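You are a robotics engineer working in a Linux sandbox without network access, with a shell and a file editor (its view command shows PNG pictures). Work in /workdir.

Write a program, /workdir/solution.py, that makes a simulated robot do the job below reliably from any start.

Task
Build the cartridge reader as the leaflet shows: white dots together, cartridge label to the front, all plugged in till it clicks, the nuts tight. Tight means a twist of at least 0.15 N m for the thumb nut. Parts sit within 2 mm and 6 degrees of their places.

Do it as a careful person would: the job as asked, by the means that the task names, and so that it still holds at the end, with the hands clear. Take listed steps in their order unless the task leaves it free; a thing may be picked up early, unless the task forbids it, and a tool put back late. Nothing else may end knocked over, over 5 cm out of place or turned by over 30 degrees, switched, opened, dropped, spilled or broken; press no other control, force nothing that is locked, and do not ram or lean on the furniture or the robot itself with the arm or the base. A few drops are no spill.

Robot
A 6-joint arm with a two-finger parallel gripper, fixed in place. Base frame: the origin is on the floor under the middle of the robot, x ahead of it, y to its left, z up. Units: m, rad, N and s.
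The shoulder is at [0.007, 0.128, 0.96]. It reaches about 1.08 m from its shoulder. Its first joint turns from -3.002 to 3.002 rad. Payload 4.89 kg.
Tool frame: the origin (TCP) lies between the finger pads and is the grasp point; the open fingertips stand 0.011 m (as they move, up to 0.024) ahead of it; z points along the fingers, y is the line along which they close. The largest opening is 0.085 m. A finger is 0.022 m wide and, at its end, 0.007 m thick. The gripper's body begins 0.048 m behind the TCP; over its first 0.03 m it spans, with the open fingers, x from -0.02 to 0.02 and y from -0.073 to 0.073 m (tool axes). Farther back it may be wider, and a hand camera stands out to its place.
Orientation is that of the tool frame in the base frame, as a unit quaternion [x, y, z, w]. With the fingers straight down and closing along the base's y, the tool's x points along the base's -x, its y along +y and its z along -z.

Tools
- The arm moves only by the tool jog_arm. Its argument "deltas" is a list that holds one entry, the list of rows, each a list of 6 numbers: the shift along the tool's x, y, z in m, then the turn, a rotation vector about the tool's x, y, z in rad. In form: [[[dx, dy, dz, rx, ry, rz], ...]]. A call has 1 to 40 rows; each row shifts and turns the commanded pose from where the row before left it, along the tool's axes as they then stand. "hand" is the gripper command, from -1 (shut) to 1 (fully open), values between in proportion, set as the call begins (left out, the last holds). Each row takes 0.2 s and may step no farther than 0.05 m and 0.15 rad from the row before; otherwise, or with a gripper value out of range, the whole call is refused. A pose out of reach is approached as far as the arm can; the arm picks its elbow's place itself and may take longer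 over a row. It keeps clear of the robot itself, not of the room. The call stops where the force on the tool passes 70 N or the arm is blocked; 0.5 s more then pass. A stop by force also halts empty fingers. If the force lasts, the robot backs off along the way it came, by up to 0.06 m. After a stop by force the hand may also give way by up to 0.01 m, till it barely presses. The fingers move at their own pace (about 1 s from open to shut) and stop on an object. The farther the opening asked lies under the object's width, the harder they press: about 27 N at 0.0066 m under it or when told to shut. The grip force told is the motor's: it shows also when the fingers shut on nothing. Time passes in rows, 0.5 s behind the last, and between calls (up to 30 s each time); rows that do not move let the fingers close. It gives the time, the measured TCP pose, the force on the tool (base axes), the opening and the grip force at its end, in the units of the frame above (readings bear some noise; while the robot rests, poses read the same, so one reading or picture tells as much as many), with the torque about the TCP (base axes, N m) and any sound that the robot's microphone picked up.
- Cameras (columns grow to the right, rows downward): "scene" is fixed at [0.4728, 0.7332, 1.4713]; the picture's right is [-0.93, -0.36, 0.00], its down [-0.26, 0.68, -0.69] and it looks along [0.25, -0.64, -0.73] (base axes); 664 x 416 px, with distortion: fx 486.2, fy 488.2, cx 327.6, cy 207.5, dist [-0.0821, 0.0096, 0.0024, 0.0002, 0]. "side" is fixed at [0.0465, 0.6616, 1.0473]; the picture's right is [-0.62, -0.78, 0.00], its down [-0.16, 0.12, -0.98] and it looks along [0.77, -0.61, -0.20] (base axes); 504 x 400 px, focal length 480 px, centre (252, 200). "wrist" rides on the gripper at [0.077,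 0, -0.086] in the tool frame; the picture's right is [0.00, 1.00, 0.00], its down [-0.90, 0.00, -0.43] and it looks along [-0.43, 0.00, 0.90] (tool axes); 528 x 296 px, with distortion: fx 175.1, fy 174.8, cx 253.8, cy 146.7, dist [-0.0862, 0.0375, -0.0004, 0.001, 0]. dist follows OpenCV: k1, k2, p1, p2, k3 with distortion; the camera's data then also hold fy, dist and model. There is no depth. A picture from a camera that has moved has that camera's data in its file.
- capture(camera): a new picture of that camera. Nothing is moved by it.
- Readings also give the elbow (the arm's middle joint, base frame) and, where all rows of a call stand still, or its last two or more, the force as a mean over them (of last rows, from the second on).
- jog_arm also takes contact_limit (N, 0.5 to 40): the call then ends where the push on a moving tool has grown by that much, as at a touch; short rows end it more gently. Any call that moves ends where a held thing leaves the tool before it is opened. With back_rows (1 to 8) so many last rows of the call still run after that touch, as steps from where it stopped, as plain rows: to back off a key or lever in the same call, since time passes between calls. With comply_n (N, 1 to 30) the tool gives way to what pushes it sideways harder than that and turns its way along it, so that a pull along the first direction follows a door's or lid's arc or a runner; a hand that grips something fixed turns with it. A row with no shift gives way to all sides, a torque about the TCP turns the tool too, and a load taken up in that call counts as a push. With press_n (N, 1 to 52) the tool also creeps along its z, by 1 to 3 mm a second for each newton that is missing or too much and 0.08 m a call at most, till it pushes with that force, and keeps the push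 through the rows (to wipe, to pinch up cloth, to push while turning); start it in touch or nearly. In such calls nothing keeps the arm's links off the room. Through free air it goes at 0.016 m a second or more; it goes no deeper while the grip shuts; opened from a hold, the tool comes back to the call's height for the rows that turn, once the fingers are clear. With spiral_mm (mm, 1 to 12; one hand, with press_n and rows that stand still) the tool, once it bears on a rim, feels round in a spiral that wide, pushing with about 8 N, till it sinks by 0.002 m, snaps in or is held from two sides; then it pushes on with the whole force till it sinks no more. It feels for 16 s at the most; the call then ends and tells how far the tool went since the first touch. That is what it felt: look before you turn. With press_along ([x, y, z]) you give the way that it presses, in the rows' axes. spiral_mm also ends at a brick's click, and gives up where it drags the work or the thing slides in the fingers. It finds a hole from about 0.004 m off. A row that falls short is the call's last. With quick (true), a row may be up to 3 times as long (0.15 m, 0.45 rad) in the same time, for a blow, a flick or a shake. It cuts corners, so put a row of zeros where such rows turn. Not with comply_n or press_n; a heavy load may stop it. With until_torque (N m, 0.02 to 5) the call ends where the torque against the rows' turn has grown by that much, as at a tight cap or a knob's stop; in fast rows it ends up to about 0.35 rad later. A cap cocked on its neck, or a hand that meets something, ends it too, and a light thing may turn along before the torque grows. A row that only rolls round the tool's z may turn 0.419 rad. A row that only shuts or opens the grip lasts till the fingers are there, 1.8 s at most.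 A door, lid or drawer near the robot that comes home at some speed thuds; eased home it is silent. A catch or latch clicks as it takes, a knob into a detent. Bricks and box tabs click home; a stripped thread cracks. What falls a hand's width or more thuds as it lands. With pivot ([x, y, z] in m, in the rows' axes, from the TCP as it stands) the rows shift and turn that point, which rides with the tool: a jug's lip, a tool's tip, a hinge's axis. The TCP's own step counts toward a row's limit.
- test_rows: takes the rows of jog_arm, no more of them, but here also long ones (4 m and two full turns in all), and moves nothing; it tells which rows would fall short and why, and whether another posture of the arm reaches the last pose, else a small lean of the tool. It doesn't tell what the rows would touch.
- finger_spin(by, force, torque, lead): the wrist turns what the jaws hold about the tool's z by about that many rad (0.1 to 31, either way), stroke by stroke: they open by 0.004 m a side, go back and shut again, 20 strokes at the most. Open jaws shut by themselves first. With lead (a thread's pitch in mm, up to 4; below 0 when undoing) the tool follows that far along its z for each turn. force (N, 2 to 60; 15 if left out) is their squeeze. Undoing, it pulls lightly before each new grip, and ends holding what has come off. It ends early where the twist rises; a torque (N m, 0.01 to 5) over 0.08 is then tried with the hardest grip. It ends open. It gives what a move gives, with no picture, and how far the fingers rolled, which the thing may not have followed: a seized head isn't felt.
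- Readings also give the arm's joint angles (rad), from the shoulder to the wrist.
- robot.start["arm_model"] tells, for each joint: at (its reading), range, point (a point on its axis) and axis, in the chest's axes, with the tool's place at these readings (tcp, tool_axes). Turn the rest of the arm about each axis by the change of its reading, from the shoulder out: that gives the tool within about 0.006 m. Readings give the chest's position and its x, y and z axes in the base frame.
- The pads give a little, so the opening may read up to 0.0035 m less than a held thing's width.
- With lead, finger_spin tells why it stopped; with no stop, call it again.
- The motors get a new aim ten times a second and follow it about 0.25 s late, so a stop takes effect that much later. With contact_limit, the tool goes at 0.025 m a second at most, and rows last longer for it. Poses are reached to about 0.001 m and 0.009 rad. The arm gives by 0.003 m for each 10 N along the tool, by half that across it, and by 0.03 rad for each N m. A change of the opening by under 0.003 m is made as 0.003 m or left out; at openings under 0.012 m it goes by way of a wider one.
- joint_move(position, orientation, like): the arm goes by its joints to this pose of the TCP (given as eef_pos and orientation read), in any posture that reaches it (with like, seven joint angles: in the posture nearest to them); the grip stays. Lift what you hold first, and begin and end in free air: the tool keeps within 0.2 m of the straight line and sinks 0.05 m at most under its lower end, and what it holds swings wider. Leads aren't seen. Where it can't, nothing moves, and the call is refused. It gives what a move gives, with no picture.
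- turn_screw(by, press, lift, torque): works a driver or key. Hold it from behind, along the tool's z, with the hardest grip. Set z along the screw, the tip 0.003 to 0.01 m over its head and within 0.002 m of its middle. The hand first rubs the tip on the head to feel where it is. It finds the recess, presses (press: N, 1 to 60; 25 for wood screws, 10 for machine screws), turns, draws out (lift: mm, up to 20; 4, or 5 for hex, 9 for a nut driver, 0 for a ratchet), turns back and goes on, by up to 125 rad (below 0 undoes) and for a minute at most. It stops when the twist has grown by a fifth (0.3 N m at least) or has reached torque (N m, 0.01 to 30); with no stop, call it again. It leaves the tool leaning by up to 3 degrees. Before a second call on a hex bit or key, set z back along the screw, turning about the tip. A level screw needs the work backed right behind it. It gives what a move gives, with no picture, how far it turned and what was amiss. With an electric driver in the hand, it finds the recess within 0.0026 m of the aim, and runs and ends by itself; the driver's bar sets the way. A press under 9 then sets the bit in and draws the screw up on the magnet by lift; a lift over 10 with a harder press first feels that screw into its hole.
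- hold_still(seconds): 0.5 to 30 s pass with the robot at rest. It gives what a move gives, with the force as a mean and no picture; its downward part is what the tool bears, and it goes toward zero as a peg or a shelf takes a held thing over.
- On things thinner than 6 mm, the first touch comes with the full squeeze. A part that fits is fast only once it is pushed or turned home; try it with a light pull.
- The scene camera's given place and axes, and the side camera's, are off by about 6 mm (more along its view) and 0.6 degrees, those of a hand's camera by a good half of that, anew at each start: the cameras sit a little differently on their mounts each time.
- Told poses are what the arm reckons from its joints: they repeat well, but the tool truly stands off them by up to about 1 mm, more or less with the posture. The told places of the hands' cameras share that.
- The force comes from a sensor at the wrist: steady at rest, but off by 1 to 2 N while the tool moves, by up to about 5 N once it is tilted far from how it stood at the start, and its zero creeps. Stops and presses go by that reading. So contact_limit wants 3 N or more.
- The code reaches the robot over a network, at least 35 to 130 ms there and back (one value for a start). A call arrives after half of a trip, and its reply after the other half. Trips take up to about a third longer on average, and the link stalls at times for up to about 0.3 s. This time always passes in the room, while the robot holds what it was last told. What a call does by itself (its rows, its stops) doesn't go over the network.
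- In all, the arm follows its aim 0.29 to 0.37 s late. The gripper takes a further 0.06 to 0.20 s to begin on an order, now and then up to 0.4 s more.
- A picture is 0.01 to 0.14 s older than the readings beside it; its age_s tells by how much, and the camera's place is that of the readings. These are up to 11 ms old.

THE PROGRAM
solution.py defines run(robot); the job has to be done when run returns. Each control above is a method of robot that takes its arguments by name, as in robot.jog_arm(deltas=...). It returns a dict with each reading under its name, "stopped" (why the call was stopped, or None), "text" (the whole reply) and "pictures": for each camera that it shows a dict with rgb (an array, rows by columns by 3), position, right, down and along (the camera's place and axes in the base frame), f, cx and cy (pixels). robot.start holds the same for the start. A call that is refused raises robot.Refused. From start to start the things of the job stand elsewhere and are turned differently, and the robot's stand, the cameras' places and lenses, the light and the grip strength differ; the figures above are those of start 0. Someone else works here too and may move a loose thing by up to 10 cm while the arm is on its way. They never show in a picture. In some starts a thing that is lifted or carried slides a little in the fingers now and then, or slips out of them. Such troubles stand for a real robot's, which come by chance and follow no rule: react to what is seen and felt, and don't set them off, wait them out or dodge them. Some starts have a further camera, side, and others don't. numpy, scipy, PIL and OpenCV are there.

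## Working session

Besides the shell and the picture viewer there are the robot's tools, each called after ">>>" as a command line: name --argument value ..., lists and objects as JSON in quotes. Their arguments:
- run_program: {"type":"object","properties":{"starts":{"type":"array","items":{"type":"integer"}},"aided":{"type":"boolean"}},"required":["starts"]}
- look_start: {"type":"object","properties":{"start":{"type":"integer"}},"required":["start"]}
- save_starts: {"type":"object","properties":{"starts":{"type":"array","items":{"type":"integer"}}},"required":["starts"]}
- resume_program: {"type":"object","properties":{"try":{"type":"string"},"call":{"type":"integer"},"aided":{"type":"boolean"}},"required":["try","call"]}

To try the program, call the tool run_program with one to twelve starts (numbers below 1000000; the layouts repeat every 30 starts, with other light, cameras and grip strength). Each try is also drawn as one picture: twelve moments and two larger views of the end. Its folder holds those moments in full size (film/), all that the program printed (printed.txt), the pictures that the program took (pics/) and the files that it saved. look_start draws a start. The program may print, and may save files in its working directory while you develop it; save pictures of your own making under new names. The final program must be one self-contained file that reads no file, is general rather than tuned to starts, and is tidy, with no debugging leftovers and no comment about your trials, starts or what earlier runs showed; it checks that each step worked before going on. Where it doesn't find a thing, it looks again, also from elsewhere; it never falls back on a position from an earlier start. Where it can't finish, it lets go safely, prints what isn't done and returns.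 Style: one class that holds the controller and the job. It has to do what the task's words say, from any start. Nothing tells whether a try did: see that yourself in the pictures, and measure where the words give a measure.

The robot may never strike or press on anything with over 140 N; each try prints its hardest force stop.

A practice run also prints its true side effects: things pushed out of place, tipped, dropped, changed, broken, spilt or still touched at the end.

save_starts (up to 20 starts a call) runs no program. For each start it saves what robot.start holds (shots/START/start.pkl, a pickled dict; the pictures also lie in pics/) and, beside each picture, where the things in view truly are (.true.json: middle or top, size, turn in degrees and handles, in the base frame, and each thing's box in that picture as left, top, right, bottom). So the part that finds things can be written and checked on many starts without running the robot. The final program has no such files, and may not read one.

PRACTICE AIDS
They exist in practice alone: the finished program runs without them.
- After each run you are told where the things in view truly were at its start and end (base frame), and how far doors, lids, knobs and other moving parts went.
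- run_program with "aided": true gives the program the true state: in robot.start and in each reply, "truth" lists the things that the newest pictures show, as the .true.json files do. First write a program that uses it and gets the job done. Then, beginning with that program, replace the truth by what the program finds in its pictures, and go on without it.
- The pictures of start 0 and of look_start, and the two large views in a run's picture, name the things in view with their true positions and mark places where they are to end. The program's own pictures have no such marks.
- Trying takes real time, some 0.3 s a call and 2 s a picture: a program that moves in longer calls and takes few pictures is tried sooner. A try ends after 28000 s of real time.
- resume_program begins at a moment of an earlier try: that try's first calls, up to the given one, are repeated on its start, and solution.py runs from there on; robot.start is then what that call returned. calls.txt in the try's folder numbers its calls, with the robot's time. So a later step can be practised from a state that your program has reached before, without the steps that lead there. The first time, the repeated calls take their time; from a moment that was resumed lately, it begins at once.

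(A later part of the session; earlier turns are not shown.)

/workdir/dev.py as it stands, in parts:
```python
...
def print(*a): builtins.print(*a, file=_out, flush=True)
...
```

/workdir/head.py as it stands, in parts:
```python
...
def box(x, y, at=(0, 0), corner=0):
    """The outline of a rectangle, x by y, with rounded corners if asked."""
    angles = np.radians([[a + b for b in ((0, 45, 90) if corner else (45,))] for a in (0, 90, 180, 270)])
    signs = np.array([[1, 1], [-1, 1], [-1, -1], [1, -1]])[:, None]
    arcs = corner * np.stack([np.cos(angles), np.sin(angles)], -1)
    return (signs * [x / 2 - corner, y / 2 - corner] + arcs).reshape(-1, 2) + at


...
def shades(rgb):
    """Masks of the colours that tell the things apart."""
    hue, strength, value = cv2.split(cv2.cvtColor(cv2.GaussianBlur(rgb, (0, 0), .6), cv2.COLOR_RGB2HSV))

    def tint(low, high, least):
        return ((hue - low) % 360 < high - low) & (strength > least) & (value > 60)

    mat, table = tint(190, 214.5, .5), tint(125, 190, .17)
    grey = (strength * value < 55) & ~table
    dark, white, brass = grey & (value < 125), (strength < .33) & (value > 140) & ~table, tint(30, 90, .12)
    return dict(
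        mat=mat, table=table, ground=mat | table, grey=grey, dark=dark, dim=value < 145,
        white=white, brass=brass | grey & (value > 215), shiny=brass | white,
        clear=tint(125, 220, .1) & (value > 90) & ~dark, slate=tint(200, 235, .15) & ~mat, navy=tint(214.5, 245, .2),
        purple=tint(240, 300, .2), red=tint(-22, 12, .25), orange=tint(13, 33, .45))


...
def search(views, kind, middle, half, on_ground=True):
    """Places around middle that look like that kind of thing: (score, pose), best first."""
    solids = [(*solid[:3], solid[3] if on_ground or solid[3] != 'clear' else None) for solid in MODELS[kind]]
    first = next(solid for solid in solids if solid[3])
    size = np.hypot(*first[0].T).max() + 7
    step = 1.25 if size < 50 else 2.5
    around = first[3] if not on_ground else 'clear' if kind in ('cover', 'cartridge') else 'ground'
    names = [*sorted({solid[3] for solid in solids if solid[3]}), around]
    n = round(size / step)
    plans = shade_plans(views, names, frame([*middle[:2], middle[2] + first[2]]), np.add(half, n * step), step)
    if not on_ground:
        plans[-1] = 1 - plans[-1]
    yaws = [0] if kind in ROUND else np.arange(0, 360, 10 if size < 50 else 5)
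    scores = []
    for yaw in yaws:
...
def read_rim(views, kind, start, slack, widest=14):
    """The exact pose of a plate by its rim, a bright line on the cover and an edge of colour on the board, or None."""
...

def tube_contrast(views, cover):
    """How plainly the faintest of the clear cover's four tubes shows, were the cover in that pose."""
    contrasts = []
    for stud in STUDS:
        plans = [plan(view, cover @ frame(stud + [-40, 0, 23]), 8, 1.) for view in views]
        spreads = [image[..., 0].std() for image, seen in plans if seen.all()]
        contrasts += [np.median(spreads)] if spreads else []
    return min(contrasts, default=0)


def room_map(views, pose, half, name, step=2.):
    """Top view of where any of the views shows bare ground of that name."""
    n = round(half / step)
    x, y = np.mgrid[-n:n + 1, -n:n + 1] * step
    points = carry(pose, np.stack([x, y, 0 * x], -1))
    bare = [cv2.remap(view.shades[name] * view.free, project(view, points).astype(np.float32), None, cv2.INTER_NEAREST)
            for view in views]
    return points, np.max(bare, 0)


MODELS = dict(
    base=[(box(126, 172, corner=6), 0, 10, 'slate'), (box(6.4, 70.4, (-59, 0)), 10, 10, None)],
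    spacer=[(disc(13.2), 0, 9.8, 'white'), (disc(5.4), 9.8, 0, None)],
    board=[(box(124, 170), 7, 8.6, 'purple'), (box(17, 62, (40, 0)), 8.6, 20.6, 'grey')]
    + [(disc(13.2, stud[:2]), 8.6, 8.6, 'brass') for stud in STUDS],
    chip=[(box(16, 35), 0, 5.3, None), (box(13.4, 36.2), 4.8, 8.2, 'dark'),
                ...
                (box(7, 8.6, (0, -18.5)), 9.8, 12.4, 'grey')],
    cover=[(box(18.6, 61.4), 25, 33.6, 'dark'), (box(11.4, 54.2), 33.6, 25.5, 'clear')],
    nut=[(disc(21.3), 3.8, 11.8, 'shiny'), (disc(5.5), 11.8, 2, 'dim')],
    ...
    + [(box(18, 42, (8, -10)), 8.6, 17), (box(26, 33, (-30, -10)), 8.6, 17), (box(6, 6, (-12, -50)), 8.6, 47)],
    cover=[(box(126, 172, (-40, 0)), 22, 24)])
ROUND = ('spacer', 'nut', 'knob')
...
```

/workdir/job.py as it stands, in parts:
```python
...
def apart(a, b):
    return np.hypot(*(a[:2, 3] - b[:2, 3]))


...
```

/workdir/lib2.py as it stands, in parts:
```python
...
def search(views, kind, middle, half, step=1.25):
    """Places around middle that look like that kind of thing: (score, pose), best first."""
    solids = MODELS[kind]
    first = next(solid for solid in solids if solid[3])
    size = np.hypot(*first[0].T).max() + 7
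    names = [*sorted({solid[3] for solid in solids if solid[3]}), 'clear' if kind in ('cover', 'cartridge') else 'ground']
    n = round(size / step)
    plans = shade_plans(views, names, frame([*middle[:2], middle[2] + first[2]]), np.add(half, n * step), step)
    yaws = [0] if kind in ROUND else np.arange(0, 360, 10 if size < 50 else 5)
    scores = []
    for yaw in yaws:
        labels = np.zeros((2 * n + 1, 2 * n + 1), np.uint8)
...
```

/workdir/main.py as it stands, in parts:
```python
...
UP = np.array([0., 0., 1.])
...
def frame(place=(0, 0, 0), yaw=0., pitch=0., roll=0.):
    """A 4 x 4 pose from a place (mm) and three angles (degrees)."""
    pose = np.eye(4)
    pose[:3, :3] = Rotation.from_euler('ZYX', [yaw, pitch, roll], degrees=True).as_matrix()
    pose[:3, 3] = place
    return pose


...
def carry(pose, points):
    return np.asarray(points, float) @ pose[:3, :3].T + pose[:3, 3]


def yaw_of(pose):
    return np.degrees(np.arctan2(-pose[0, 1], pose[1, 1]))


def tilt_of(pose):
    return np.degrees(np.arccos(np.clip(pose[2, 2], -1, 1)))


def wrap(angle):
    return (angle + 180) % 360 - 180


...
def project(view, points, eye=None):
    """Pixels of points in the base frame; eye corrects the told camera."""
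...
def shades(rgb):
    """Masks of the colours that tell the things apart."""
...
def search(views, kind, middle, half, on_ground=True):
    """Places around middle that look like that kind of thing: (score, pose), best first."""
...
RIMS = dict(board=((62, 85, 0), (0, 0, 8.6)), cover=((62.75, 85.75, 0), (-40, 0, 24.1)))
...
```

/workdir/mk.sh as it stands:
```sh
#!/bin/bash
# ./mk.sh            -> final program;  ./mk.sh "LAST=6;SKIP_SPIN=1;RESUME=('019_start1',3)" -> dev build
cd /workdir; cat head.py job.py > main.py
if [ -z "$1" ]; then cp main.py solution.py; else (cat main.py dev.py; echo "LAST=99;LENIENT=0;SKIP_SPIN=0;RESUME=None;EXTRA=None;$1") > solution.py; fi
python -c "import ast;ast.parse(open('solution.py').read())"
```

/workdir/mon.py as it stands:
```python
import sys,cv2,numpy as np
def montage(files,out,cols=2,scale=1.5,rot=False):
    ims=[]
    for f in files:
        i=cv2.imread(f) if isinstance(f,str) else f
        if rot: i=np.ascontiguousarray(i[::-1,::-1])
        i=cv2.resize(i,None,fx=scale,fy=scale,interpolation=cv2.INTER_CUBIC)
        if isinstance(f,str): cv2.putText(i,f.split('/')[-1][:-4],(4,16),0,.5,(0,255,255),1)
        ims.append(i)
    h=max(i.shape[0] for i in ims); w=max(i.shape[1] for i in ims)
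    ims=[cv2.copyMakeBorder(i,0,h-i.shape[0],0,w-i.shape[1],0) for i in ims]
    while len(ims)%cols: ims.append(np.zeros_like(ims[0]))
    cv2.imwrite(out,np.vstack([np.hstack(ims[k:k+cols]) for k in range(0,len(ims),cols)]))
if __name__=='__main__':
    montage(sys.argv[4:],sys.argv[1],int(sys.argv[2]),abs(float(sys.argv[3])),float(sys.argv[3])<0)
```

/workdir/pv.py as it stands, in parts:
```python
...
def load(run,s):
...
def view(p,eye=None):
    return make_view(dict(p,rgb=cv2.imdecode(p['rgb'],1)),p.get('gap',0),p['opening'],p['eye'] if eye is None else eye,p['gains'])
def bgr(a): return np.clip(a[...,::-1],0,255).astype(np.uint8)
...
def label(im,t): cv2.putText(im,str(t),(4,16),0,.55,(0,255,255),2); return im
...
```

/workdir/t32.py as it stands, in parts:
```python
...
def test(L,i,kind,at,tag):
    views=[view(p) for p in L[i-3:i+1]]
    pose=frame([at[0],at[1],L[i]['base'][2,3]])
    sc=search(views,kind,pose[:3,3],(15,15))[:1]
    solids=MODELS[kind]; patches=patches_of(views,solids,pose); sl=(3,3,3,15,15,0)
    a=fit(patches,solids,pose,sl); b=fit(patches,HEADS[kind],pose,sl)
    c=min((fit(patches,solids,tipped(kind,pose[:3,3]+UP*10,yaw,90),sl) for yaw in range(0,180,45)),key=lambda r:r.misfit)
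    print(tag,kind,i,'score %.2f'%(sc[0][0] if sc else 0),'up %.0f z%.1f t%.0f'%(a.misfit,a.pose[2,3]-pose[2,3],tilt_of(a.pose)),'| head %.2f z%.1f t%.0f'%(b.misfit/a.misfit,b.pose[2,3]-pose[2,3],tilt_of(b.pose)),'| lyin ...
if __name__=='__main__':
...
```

View /workdir/v/a.png

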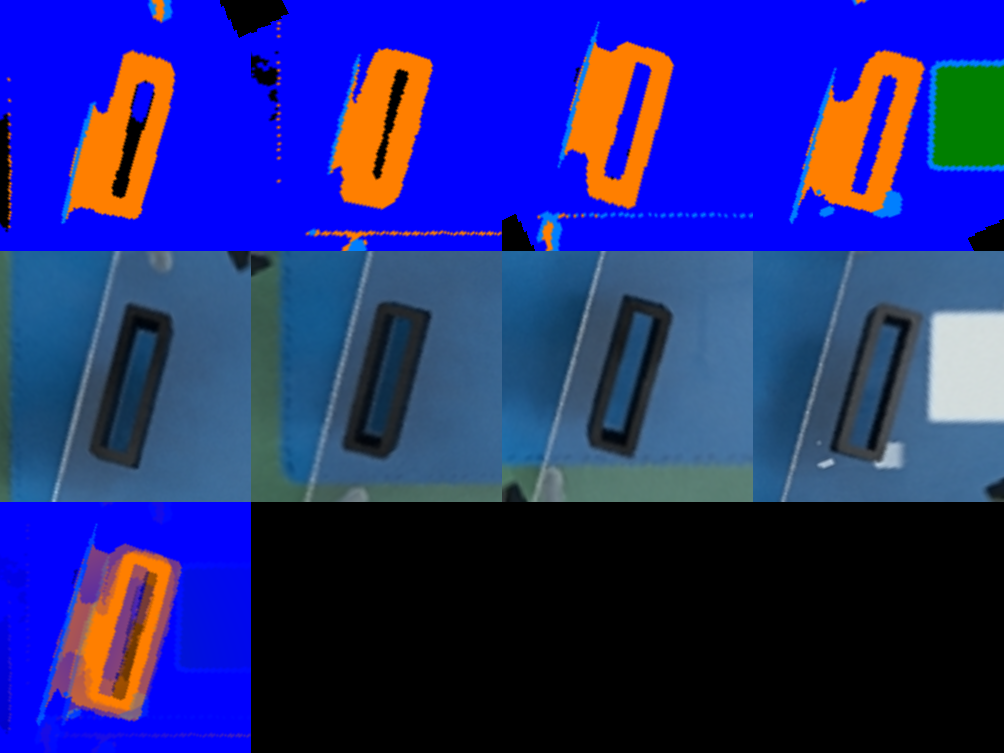

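```bash
cd /workdir; export OPENBLAS_NUM_THREADS=1; cat > t35.py <<'E'
# collect cover / board view sets -> plates.pkl
from pv import *
import glob,re,pickle
S=[]
def tr(L,i,name):
    for j in range(i,i-8,-1):
        for t in L[j]['truth'] or []:
            if name in t['name']: return t
for d in sorted(glob.glob('runs/02[348]_start*')+glob.glob('runs/032_start*')):
    run,s=d[5:8],d.split('start')[1]; L=load(run,s); txt=open(d+'/out.txt').read()
    keep=lambda a,b,eye: [dict(p,eye=eye,truth=None) for p in L[a:b]]
    i=min(30,len(L)-1)
    if L[i]['mat'] is None: continue
    S.append(dict(tag=f'{run}/{s}',type='over',kind='cover',L=keep(2,8,L[i]['eye']),base=L[i]['base'],truth=tr(L,7,'cover')))
    for m in list(re.finditer(r'p(\d+) found cover',txt))[:1]:
        i=int(m[1]); S.append(dict(tag=f'{run}/{s}',type='near',kind='cover',L=keep(i-3,i+1,L[i]['eye']),base=L[i]['base'],truth=tr(L,i,'cover')))
    if (run,s)==('032','23'):
        i=77; S.append(dict(tag=f'{run}/{s}',type='near',kind='cover',L=keep(i-3,i+1,L[i]['eye']),base=L[i]['base'],truth=tr(L,i,'cover')))
    m=re.search(r'STATE p(\d+) (\w+)',txt)
    if m:
        for i in (int(m[1])-4,int(m[1]),int(m[1])+4): S.append(dict(tag=f'{run}/{s}',type='drop',kind=m[2],L=keep(i-3,i+1,L[i]['eye']),base=L[i]['base'],truth=tr(L,i,m[2])))
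    if (run,s)==('028','18'):
        i=73; S.append(dict(tag=f'{run}/{s}',type='drop',kind='board',L=keep(i-3,i+1,L[i]['eye']),base=L[i]['base'],truth=tr(L,i,'board')))
pickle.dump(S,open('plates.pkl','wb')); print(len(S))
ims=[label(bgr(view(s['L'][k]).rgb)[::-1,::-1].copy(),s['tag']) for s in [s for s in S if s['type']=='drop'][2::3] for k in (0,)]
montage(ims,'v/a.png',3,1)
E
python t35.py
```

```text
117
```

View /workdir/v/a.png

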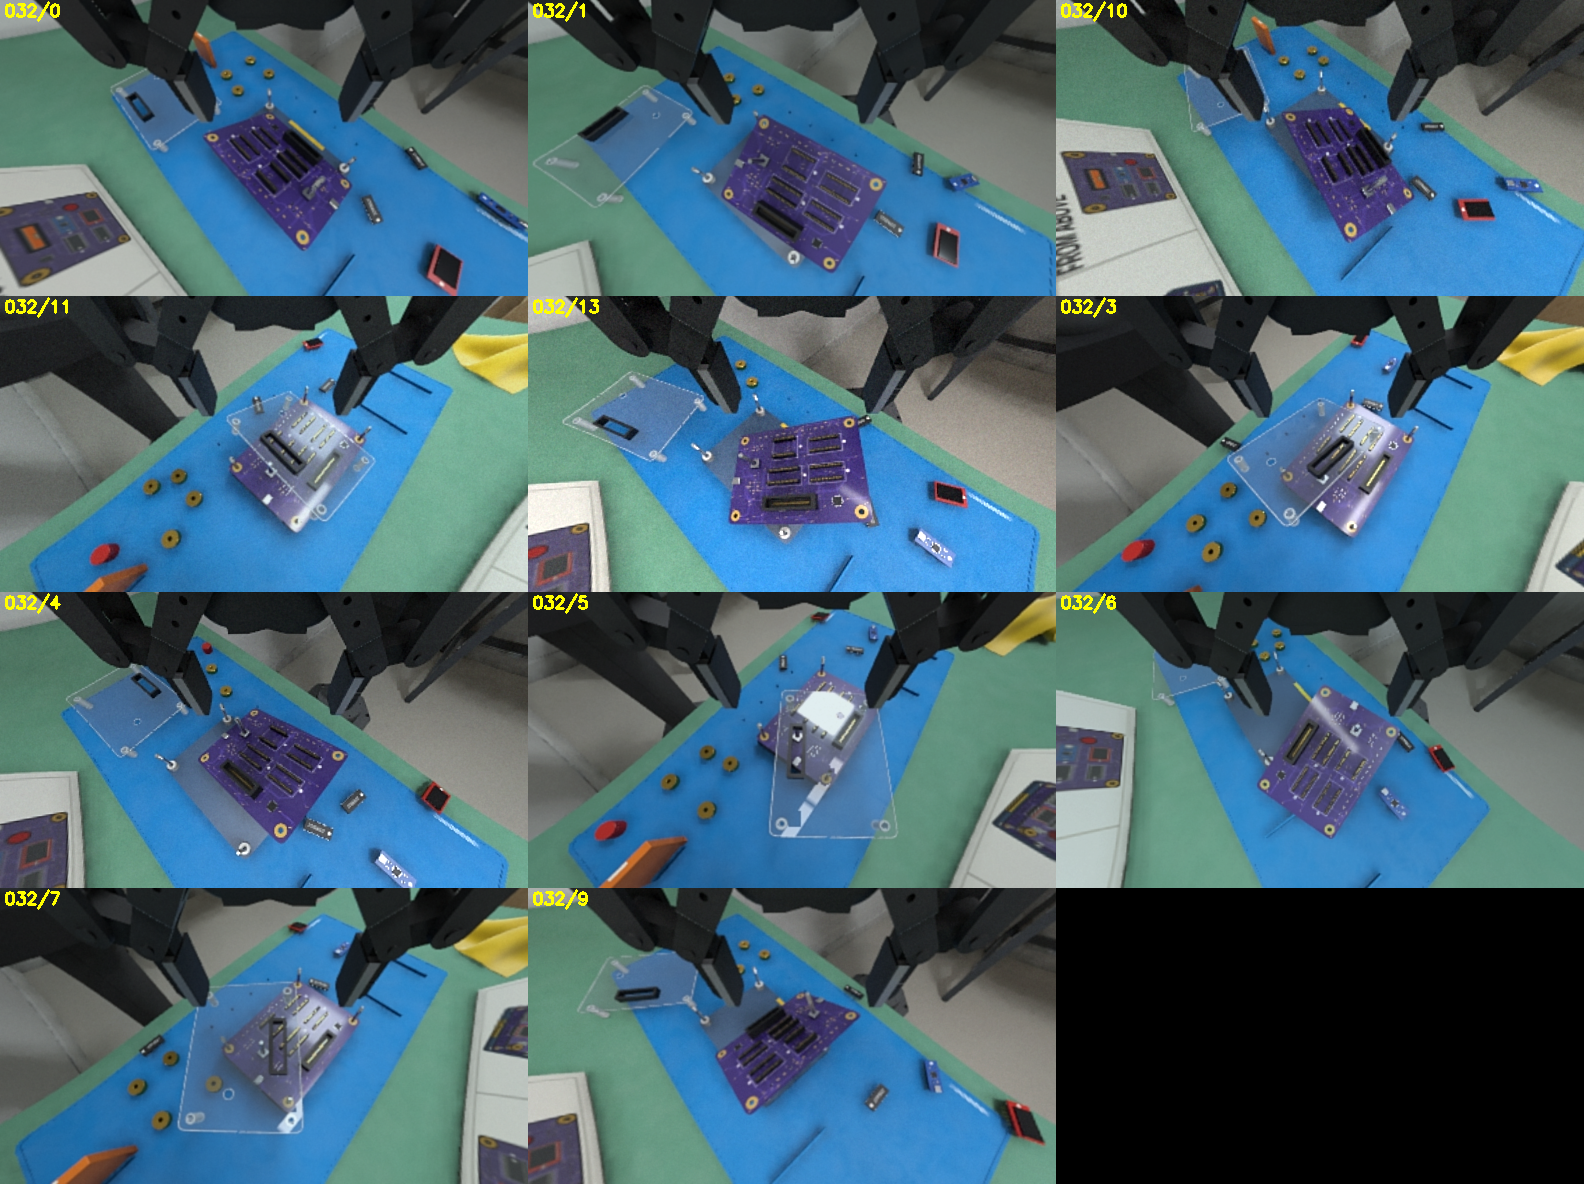

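```bash
cd /workdir; export OPENBLAS_NUM_THREADS=1; cat > t36.py <<'E'
from pv import *
import pickle,time,sys
np.set_printoptions(suppress=True,precision=1,linewidth=200)
S=pickle.load(open('plates.pkl','rb'))
def lines(view):
    red=view.rgb[...,0]
    ridge=np.minimum(cv2.morphologyEx(red,cv2.MORPH_TOPHAT,np.ones((4,4),np.uint8)),25)
    out=[]
    for a in np.radians(np.arange(0,180,10)):
        y,x=np.mgrid[-10:11,-10:11]; u=x*np.cos(a)+y*np.sin(a); v=-x*np.sin(a)+y*np.cos(a)
        k=np.exp(-(u/7)**4)*(1-(v/1.1)**2)*np.exp(-(v/1.1)**2/2); k-=k.mean(); k/=k[k>0].sum()
        out.append(cv2.filter2D(ridge,-1,k.astype(np.float32)))
    return np.max(out,0)
if __name__=='__main__':
    ims=[]
    for s in [s for s in S if s['type']=='drop' and s['kind']=='cover'][2::3]:
        for k in (0,1,2):
            v=view(s['L'][k]); r=lines(v)
            ims.append(np.uint8(np.dstack([np.clip(r*15,0,255)]*2+[(r>6)*255])*v.free[...,None])[::-1,::-1].copy())
    montage(ims,'v/a.png',3,1)
E
python t36.py
```

```text
(no output)
```

View /workdir/v/a.png

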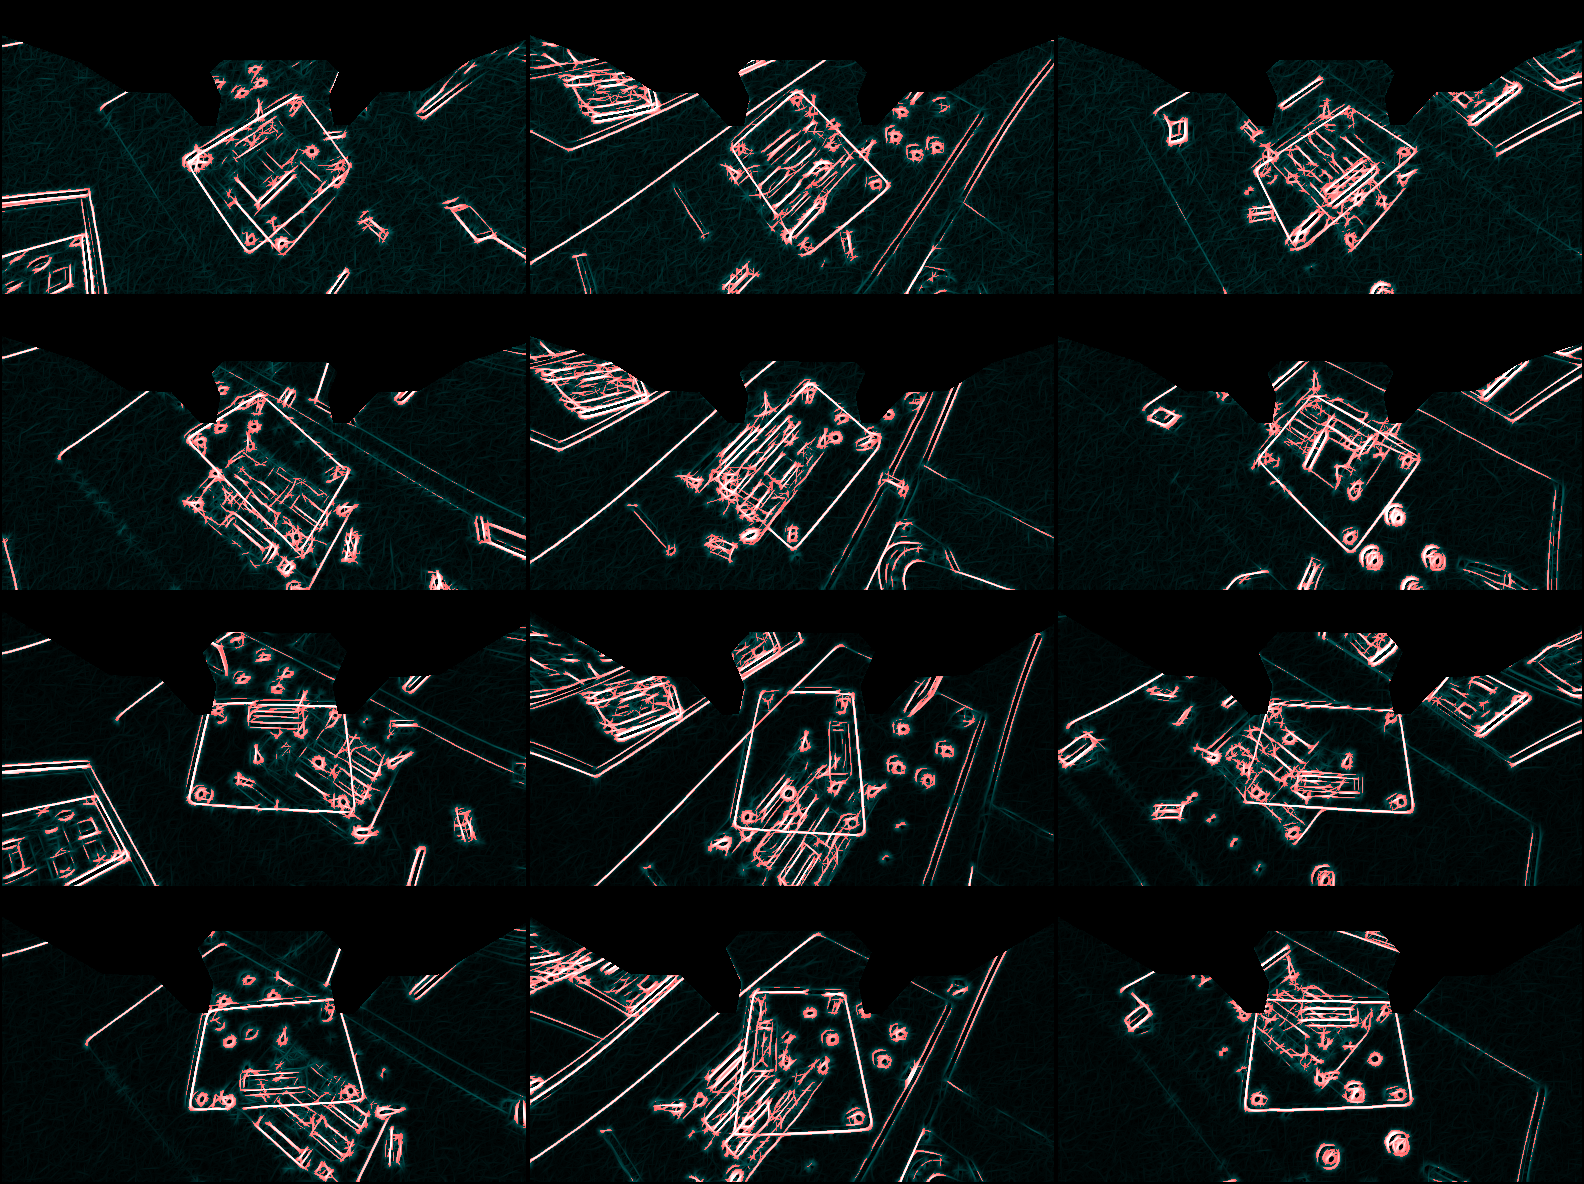

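```bash
cd /workdir; export OPENBLAS_NUM_THREADS=1; cat > t37.py <<'E'
from pv import *
import pickle,time,sys
np.set_printoptions(suppress=True,precision=1,linewidth=200)
S=pickle.load(open('plates.pkl','rb'))
def outline(view,kind):
    if kind=='cover':
        marks=cv2.morphologyEx(view.rgb[...,0],cv2.MORPH_TOPHAT,np.ones((4,4),np.uint8))
        marks=np.float32(np.clip((marks-8)/14,0,1))
    else:
        solid=cv2.morphologyEx(np.uint8(view.shades['purple']),cv2.MORPH_CLOSE,np.ones((9,9),np.uint8))
        marks=np.float32(cv2.morphologyEx(solid,cv2.MORPH_GRADIENT,np.ones((2,2),np.uint8)))
    marks*=view.free
    return marks/(cv2.GaussianBlur(marks,(0,0),4)+.1)
def hunt(views,kind,middle,N0=20000,K=150,M=20,R=14,blur0=7,half=70,seed=0):
    rng=np.random.default_rng(seed)
    side=np.linspace(-.85,.85,5)
    rim=np.array([p for s in side for p in ((1,s,0),(-1,s,0),(s,1,0),(s,-1,0))])*RIMS[kind][0]
    outlines=[outline(v,kind) for v in views]
    span=np.array([half,half,35,90,35,35.])
    tries=rng.uniform(-1,1,(N0,6))*span
    for blur in np.geomspace(blur0,1.2,R):
        turns=Rotation.from_euler('ZYX',tries[:,3:],degrees=True).as_matrix()
        pts=(middle+UP*45+tries[:,None,:3]+rim@turns.transpose(0,2,1))
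        sc=0
        for v,o in zip(views,outlines):
            m=np.sqrt(cv2.GaussianBlur(o,(0,0),blur))
            sc=sc+cv2.remap(m,project(v,pts).astype(np.float32),None,cv2.INTER_LINEAR).mean(1)
        best=tries[np.argsort(-sc)[:K]]
        tries=np.r_[best,np.repeat(best,M,0)+rng.normal(size=(K*M,6))*blur*np.array([.8,.8,.8,.6,.8,.8])]
    return frame(middle+UP*45+best[0,:3],*best[0,3:]),sc.max()/len(views)
if __name__=='__main__':
  kw=eval(sys.argv[1]) if len(sys.argv)>1 else {}
  ok=0;n=0
  for k,s in enumerate(S):
    if s['type']=='drop' or s['type']=='near' and k%5==0:
        views=[view(p) for p in s['L']]; t=time.time()
        c=np.array(s['truth']['centre'])*1000
        mid=np.r_[s['L'][0]['tool'][:2,3],s['base'][2,3]]
        p,sc=hunt(views,s['kind'],mid,**kw); t=time.time()-t
        cen=carry(p,UP*(18 if s['kind']=='board' else -7)); e=np.abs(cen-c).max()
        dy=wrap(2*(yaw_of(p)-s['truth']['yaw']-90))/2
        good=e<7 and abs(dy)<5; ok+=good; n+=1
        if not good or not kw: print(s['tag'],s['type'],s['kind'],'off',(c-mid)[:2].round(),'score %.2f'%sc,'err',(cen-c).round(),'dyaw %.0f tilt %.0f/%d'%(dy,tilt_of(p),s['truth']['tilt']),'%.1fs'%t,'' if good else 'BAD',flush=True)
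  print(ok,n)
E
python t37.py
```

```text
023/6 near cover off [41. -8.] score 1.01 err [-1.  0. -1.] dyaw 0 tilt 1/0 0.3s 
024/10 near cover off [ 39. -10.] score 1.05 err [ 0.  1. -0.] dyaw -0 tilt 0/0 0.3s 
024/16 near cover off [-38.   2.] score 1.10 err [-0.  1.  0.] dyaw -0 tilt 0/0 0.3s 
028/14 near cover off [-39.  -1.] score 1.11 err [-0.  0.  0.] dyaw -0 tilt 1/0 0.3s 
028/18 drop board off [ 32. 116.] score 0.56 err [ 10. -21.   3.] dyaw 33 tilt 49/37 0.3s BAD
028/21 near cover off [-4. 41.] score 1.11 err [ 0.  0. -0.] dyaw -0 tilt 1/0 0.3s 
032/0 drop board off [ 1. 14.] score 1.14 err [-1.  1. -5.] dyaw 0 tilt 27/26 0.3s 
032/0 drop board off [-19.  -0.] score 1.12 err [-1.  0. -4.] dyaw 0 tilt 27/26 0.3s 
032/0 drop board off [-0. -0.] score 1.10 err [-1. -0. -4.] dyaw 1 tilt 28/26 0.3s 
032/1 drop board off [ 2. 31.] score 1.12 err [ 1.  1. -4.] dyaw 0 tilt 27/26 0.3s 
032/1 drop board off [32. 14.] score 1.13 err [ 1.  0. -4.] dyaw 0 tilt 27/26 0.3s 
032/1 drop board off [0. 0.] score 1.10 err [ 1.  1. -4.] dyaw -0 tilt 28/26 0.3s 
032/10 drop board off [-2. 56.] score 1.07 err [-0.  0. -5.] dyaw 0 tilt 28/26 0.3s 
032/10 drop board off [-39.   8.] score 1.11 err [-1. -1. -4.] dyaw 0 tilt 28/26 0.3s 
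032/10 drop board off [-0. -0.] score 1.08 err [-0. -1. -4.] dyaw 1 tilt 28/26 0.3s 
032/11 near cover off [11. 40.] score 1.08 err [1. 0. 0.] dyaw -0 tilt 2/2 0.3s 
032/11 drop cover off [-6.  3.] score 1.12 err [-1.  1. -0.] dyaw -0 tilt 17/17 0.3s 
032/11 drop cover off [ 8. 42.] score 1.19 err [-0.  1.  0.] dyaw -1 tilt 17/17 0.3s 
032/11 drop cover off [0. 0.] score 1.16 err [-0.  1.  0.] dyaw -1 tilt 17/17 0.3s 
032/13 drop board off [-3. 32.] score 1.10 err [ 0. -0. -3.] dyaw 0 tilt 19/18 0.3s 
032/13 drop board off [20. -6.] score 1.12 err [ 1. -1. -4.] dyaw -0 tilt 19/18 0.3s 
032/13 drop board off [-0. -0.] score 1.08 err [ 1. -0. -3.] dyaw -0 tilt 19/18 0.3s 
032/3 drop cover off [-48. -30.] score 1.13 err [-0.  1. -0.] dyaw -0 tilt 18/17 0.3s 
032/3 drop cover off [-33.  -1.] score 1.17 err [0. 0. 1.] dyaw -0 tilt 17/17 0.3s 
032/3 drop cover off [ 0. -0.] score 1.19 err [-0.  1.  1.] dyaw -0 tilt 18/17 0.3s 
032/4 drop board off [-41.  12.] score 1.18 err [-0. -0. -2.] dyaw -1 tilt 20/19 0.3s 
032/4 drop board off [  6. -13.] score 1.14 err [ 0. -1. -2.] dyaw -0 tilt 20/19 0.3s 
032/4 drop board off [-0.  0.] score 1.15 err [ 0. -1. -2.] dyaw -0 tilt 21/19 0.3s 
032/5 near cover off [42.  3.] score 1.13 err [-0.  0. -0.] dyaw -1 tilt 0/0 0.3s 
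032/5 drop cover off [ 42. -56.] score 1.08 err [-0. -1. -1.] dyaw -0 tilt 3/3 0.3s 
032/5 drop cover off [29. 17.] score 1.09 err [ 0. -1.  0.] dyaw -1 tilt 3/3 0.3s 
032/5 drop cover off [0. 0.] score 1.11 err [-0. -1. -0.] dyaw -0 tilt 3/3 0.3s 
032/6 drop board off [ -6. 132.] score 0.63 err [-22. -17. -58.] dyaw -69 tilt 67/20 0.3s BAD
032/6 drop board off [7. 2.] score 0.94 err [-1. -0. -6.] dyaw -1 tilt 22/20 0.3s 
032/6 drop board off [ 0. -0.] score 0.92 err [-0.  0. -6.] dyaw -1 tilt 23/20 0.3s 
032/7 drop cover off [-22. -68.] score 1.12 err [-0. -1. -1.] dyaw -0 tilt 6/7 0.3s 
032/7 drop cover off [-26. -22.] score 1.12 err [-1. -1.  0.] dyaw -0 tilt 6/7 0.3s 
032/7 drop cover off [ 1. -0.] score 1.16 err [-0. -1.  0.] dyaw -1 tilt 6/7 0.3s 
032/9 drop board off [-13.  27.] score 1.08 err [-2.  0. -5.] dyaw -0 tilt 29/27 0.3s 
032/9 drop board off [  5. -45.] score 1.08 err [-0. -0. -5.] dyaw -0 tilt 28/27 0.3s 
032/9 drop board off [0. 0.] score 1.06 err [-0.  0. -4.] dyaw 0 tilt 29/27 0.3s 
39 41
```

```bash
cd /workdir; export OPENBLAS_NUM_THREADS=1; python - <<'E'
h=open('head.py').read()
old=h[h.index('def tube_contrast'):h.index('def room_map')]
new='''def sample(view, image, points):
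    return cv2.remap(image, project(view, points).astype(np.float32), None, cv2.INTER_LINEAR)


def find_plate(views, kind, middle, half):
    """The pose of a plate that lies or leans around middle, by its outline and its slot, or None."""
    outlines = []
    for view in views:
        if kind == 'cover':
            marks = np.clip((cv2.morphologyEx(view.rgb[..., 0], cv2.MORPH_TOPHAT, np.ones((4, 4))) - 8) / 14, 0, 1)
        else:
            solid = cv2.morphologyEx(np.float32(view.shades['purple']), cv2.MORPH_CLOSE, np.ones((9, 9)))
            marks = cv2.morphologyEx(solid, cv2.MORPH_GRADIENT, np.ones((2, 2)))
        outlines.append(marks * view.free / (cv2.GaussianBlur(marks, (0, 0), 4) + .1))
    square = np.array([(*point, 0) for s in np.linspace(-.85, .85, 5) for point in ((1, s), (-1, s), (s, 1), (s, -1))])
    size, centre = RIMS[kind]
    chance = np.random.default_rng(0)
    guesses = chance.uniform(-1, 1, (30000, 6)) * [half, half, 35, 90, 35, 35] + [*middle + UP * 45, 0, 0, 0]
    for blur in np.geomspace(7, 1.2, 16):
        rims = guesses[:, None, :3] + square * size @ Rotation.from_euler('ZYX', guesses[:, 3:], degrees=True).inv().as_matrix()
        scores = np.mean([sample(view, cv2.GaussianBlur(outline, (0, 0), blur) ** .5, rims)
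                          for view, outline in zip(views, outlines)], (0, 2))
        best = guesses[np.argsort(-scores)[:400]]
        guesses = np.r_[best, best.repeat(20, 0) + chance.normal(0, .75 * blur, (8000, 6))]
    slot = square * [7.5, 29, 0] + [40, 0, 10]
    pose = max((frame(best[0, :3], *best[0, 3:]) @ frame(yaw=turn) for turn in (0, 180)),
               key=lambda pose: sum(sample(view, np.float32(view.shades['black']), carry(pose, slot)[None]).sum() for view in views))
    find_plate.score = scores.max()
    return pose @ frame(np.negative(centre)) if scores.max() > .75 else None


'''
h=h.replace(old,new)
h=h.replace("grey=grey, dark=dark, dim=value < 145,","grey=grey, dark=dark, dim=value < 145,\n        black=dark & (strength * value < 25),")
h=h.replace("cover=[(box(18.6, 61.4), 25, 33.6, 'dark'), (box(11.4, 54.2), 33.6, 25.5, 'clear')],","cover=[(box(18.6, 61.4), 25, 33.6, 'black'), (box(11.4, 54.2), 33.6, 25.5, None)],")
h=h.replace("    solids = [(*solid[:3], solid[3] if on_ground or solid[3] != 'clear' else None) for solid in MODELS[kind]]\n","    solids = MODELS[kind]\n")
h=h.replace("around = first[3] if not on_ground else 'clear' if kind in ('cover', 'cartridge') else 'ground'","around = first[3] if not on_ground else 'clear' if kind == 'cartridge' else 'ground'")
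h=h.replace("cover=[(box(126, 172, (-40, 0)), 22, 24)])","cover=[(box(126, 172, (-40, 0)), 0, 24)])")
open('head.py','w').write(h)
E
./mk.sh; cat > t38.py <<'E'
from pv import *
import pickle,time,sys
np.set_printoptions(suppress=True,precision=1,linewidth=200)
S=pickle.load(open('plates.pkl','rb'))
def err(p,s):
    if p is None: return 'NONE'
    c=np.array(s['truth']['centre'])*1000
    e=carry(p,[0,0,26.6] if s['kind']=='board' else [-40,0,17])-c; dy=wrap(yaw_of(p)-s['truth']['yaw']-90)
    return 'ok' if np.abs(e).max()<7 and abs(dy)<5 else 'BAD%s %.0f'%(e.round(),dy)
out=[]
for k,s in enumerate(S):
    if s['type']!=sys.argv[1]: continue
    views=[view(p) for p in s['L']]; t=time.time()
    if s['type']=='over':
        c=search(views,'cover',s['base'][:3,3],(220,460),False)[:3]; r=[]
        for sc,p in c:
            near=sorted(views,key=lambda v:apart(v.told,p))[:int(sys.argv[2])]
            q=find_plate(near,'cover',p[:3,3],60); r.append('%.2f/%.2f %s'%(sc,find_plate.score,err(q,s)))
            if q is not None: break
        print(s['tag'],r,flush=True)
    else:
        p=find_plate(views,s['kind'],np.r_[s['L'][0]['tool'][:2,3],s['base'][2,3]],130); sc=find_plate.score
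        q=None if p is None else read_rim(views,s['kind'],p,np.full(6,5))
        o=find_plate(views,'cover' if s['kind']=='board' else 'board',np.r_[s['L'][0]['tool'][:2,3],s['base'][2,3]],130)
        out.append('%s %s %.2f %s %s other %.2f'%(s['tag'],s['kind'][0],sc,err(p,s),err(q,s),find_plate.score))
print(' | '.join(out))
E
python t38.py over 2 > a.txt & (python t38.py drop; python t38.py near) > b.txt; wait; cat a.txt b.txt
```

```text
023/0 ['0.66/1.00 BAD[ 58. 472. -31.] -75']
023/14 ['0.53/0.97 BAD[ 21. 476. -39.] -87']
023/17 ['0.79/0.60 NONE', '0.67/0.45 NONE', '0.66/0.99 BAD[ 32. 426. -44.] 108']
023/2 ['0.83/0.29 NONE', '0.73/0.31 NONE', '0.63/1.13 BAD[ 29. 380.   1.] 144']
023/23 ['0.76/1.01 BAD[-10. 427. -30.] -155']
023/26 ['0.84/1.19 BAD[52. 79.  8.] 8']
023/3 ['0.76/1.33 BAD[ 70.  34. -17.] 15']
023/5 ['0.81/0.32 NONE', '0.65/0.79 BAD[151.  12. -30.] -33']
023/6 ['0.74/0.49 NONE', '0.73/0.35 NONE', '0.72/1.11 BAD[ 64.  37. -34.] 23']
023/7 ['0.83/0.39 NONE', '0.80/0.38 NONE', '0.80/1.15 BAD[63. 62. -7.] -171']
023/8 ['0.90/0.32 NONE', '0.77/0.50 NONE', '0.76/1.22 ok']
023/9 ['0.61/1.20 ok']
024/1 ['0.80/0.39 NONE', '0.77/0.98 BAD[ -5. 441. -30.] -176']
024/10 ['0.75/0.94 BAD[ 62. 412. -19.] 93']
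024/11 ['0.74/1.31 BAD[ 41. 425. -16.] 82']
024/12 ['0.75/0.99 BAD[  4. 453. -36.] 0']
024/13 ['0.77/1.25 ok']
024/15 ['0.71/0.47 NONE', '0.71/1.30 BAD[ 68. 428. -17.] -27']
024/16 ['0.77/0.32 NONE', '0.74/0.94 BAD[ 19. 443. -52.] 101']
024/17 ['0.81/0.51 NONE', '0.67/1.00 BAD[ 32. 426. -44.] 107']
024/18 ['0.83/0.36 NONE', '0.80/1.26 BAD[56. 49.  2.] 15']
024/19 ['0.57/0.40 NONE', '0.53/0.91 BAD[ 46. 475. -28.] -81']
024/20 ['0.71/1.01 BAD[ 19. 427. -33.] 103']
024/4 ['0.77/1.01 BAD[  5. 397. -30.] -83']
028/14 ['0.58/0.96 BAD[173. 205. -35.] 41']
028/17 ['0.78/0.40 NONE', '0.70/0.40 NONE', '0.65/0.98 BAD[ 26. 423. -39.] -61']
028/18 ['0.84/0.37 NONE', '0.80/1.24 BAD[ 72.  53. -23.] 24']
028/19 ['0.56/0.91 BAD[ 31. 469.  -6.] -82']
028/2 ['0.83/0.36 NONE', '0.72/0.29 NONE', '0.62/1.13 BAD[ 27. 377.   3.] 141']
028/21 ['0.75/1.31 BAD[ 67. 387. -22.] 63']
028/22 ['0.77/0.36 NONE', '0.68/0.45 NONE', '0.65/0.99 BAD[ 42. 467. -38.] 119']
028/24 ['0.65/1.14 BAD[ 11. 353.   5.] -18']
028/25 ['0.58/1.00 BAD[ 89. 127.  42.] -27']
028/27 ['0.80/0.44 NONE', '0.78/1.19 BAD[57. 63.  2.] -172']
028/28 ['0.81/0.38 NONE', '0.76/0.44 NONE', '0.74/0.44 NONE']
028/29 ['0.77/0.97 BAD[  4. 452. -37.] 1']
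032/0 ['0.76/0.33 NONE', '0.74/1.22 BAD[ 70.  36. -19.] -164']
032/1 ['0.80/0.40 NONE', '0.77/1.01 BAD[ 15. 452. -17.] -145']
032/10 ['0.74/0.95 BAD[ 58. 415. -20.] -91']
032/11 ['0.75/0.42 NONE', '0.73/1.31 BAD[ 38. 431. -11.] 76']
032/13 ['0.76/1.31 BAD[ 62. 433. -23.] -46']
032/23 ['0.78/1.28 BAD[ 43. 434. -17.] 78']
032/3 ['0.67/1.30 BAD[62. 31. -7.] -159']
032/4 ['0.79/1.02 BAD[  4. 398. -31.] -83']
032/5 ['0.69/1.14 BAD[ 40. 323.   6.] -15']
032/6 ['0.74/0.55 NONE', '0.70/1.08 BAD[38. 39.  8.] 48']
032/7 ['0.74/0.94 BAD[ 26. 452. -32.] 104']
032/9 ['0.84/0.31 NONE', '0.64/1.19 ok']

028/18 b 0.68 NONE NONE other 0.76 | 032/0 b 1.14 ok ok other 0.85 | 032/0 b 1.12 ok ok other 0.79 | 032/0 b 1.10 ok ok other 0.82 | 032/1 b 1.12 ok ok other 0.83 | 032/1 b 1.13 ok ok other 0.80 | 032/1 b 1.10 ok ok other 0.83 | 032/10 b 1.07 ok ok other 0.87 | 032/10 b 1.11 ok ok other 0.86 | 032/10 b 1.08 ok ok other 0.84 | 032/11 c 1.12 ok ok other 0.53 | 032/11 c 1.18 ok ok other 0.58 | 032/11 c 1.17 ok ok other 0.50 | 032/13 b 1.10 ok ok other 0.92 | 032/13 b 1.12 ok ok other 0.90 | 032/13 b 1.08 ok ok other 0.89 | 032/3 c 1.13 ok ok other 0.79 | 032/3 c 1.17 ok ok other 0.70 | 032/3 c 1.20 ok ok other 0.73 | 032/4 b 1.18 ok ok other 0.89 | 032/4 b 1.14 ok ok other 0.86 | 032/4 b 1.15 ok ok other 0.86 | 032/5 c 1.08 ok ok other 0.66 | 032/5 c 1.09 ok ok other 0.51 | 032/5 c 1.11 ok ok other 0.56 | 032/6 b 0.79 ok NONE other 0.86 | 032/6 b 0.94 ok ok other 0.81 | 032/6 b 0.92 ok ok other 0.86 | 032/7 c 1.12 ok ok other 0.68 | 032/7 c 1.12 ok ok other 0.64 | 032/7 c 1.16 ok ok other 0.57 | 032/9 b 1.08 ok ok other 0.75 | 032/9 b 1.08 ok ok other 0.85 | 032/9 b 1.06 ok ok other 0.80
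023/0 c 1.12 ok ok other 0.27 | 023/14 c 1.11 ok ok other 0.27 | 023/23 c 1.04 ok ok other 0.25 | 023/26 c 1.13 ok ok other 0.27 | 023/3 c 1.10 ok ok other 0.25 | 023/5 c 1.17 ok ok other 0.29 | 023/6 c 1.01 ok ok other 0.30 | 023/7 c 1.12 ok ok other 0.31 | 023/8 c 1.12 ok ok other 0.29 | 023/9 c 1.14 ok ok other 0.36 | 024/1 c 1.10 ok ok other 0.21 | 024/10 c 1.05 ok ok other 0.44 | 024/11 c 1.06 ok ok other 0.27 | 024/12 c 1.15 ok ok other 0.26 | 024/13 c 1.12 ok ok other 0.31 | 024/15 c 1.13 ok ok other 0.39 | 024/16 c 1.11 ok ok other 0.28 | 024/18 c 1.16 ok ok other 0.28 | 024/20 c 1.15 ok ok other 0.27 | 024/4 c 1.04 ok ok other 0.31 | 028/14 c 1.10 ok ok other 0.27 | 028/17 c 1.10 ok ok other 0.32 | 028/19 c 1.13 ok ok other 0.24 | 028/2 c 1.10 ok ok other 0.32 | 028/21 c 1.11 ok ok other 0.32 | 028/22 c 1.15 ok ok other 0.26 | 028/24 c 1.10 ok ok other 0.40 | 028/27 c 1.17 ok ok other 0.35 | 028/28 c 1.09 ok ok other 0.27 | 028/29 c 1.03 ok ok other 0.28 | 032/11 c 1.07 ok ok other 0.26 | 032/23 c 1.04 ok ok other 0.28 | 032/3 c 1.11 ok ok other 0.25 | 032/5 c 1.13 ok ok other 0.43 | 032/7 c 1.13 ok ok other 0.31
```

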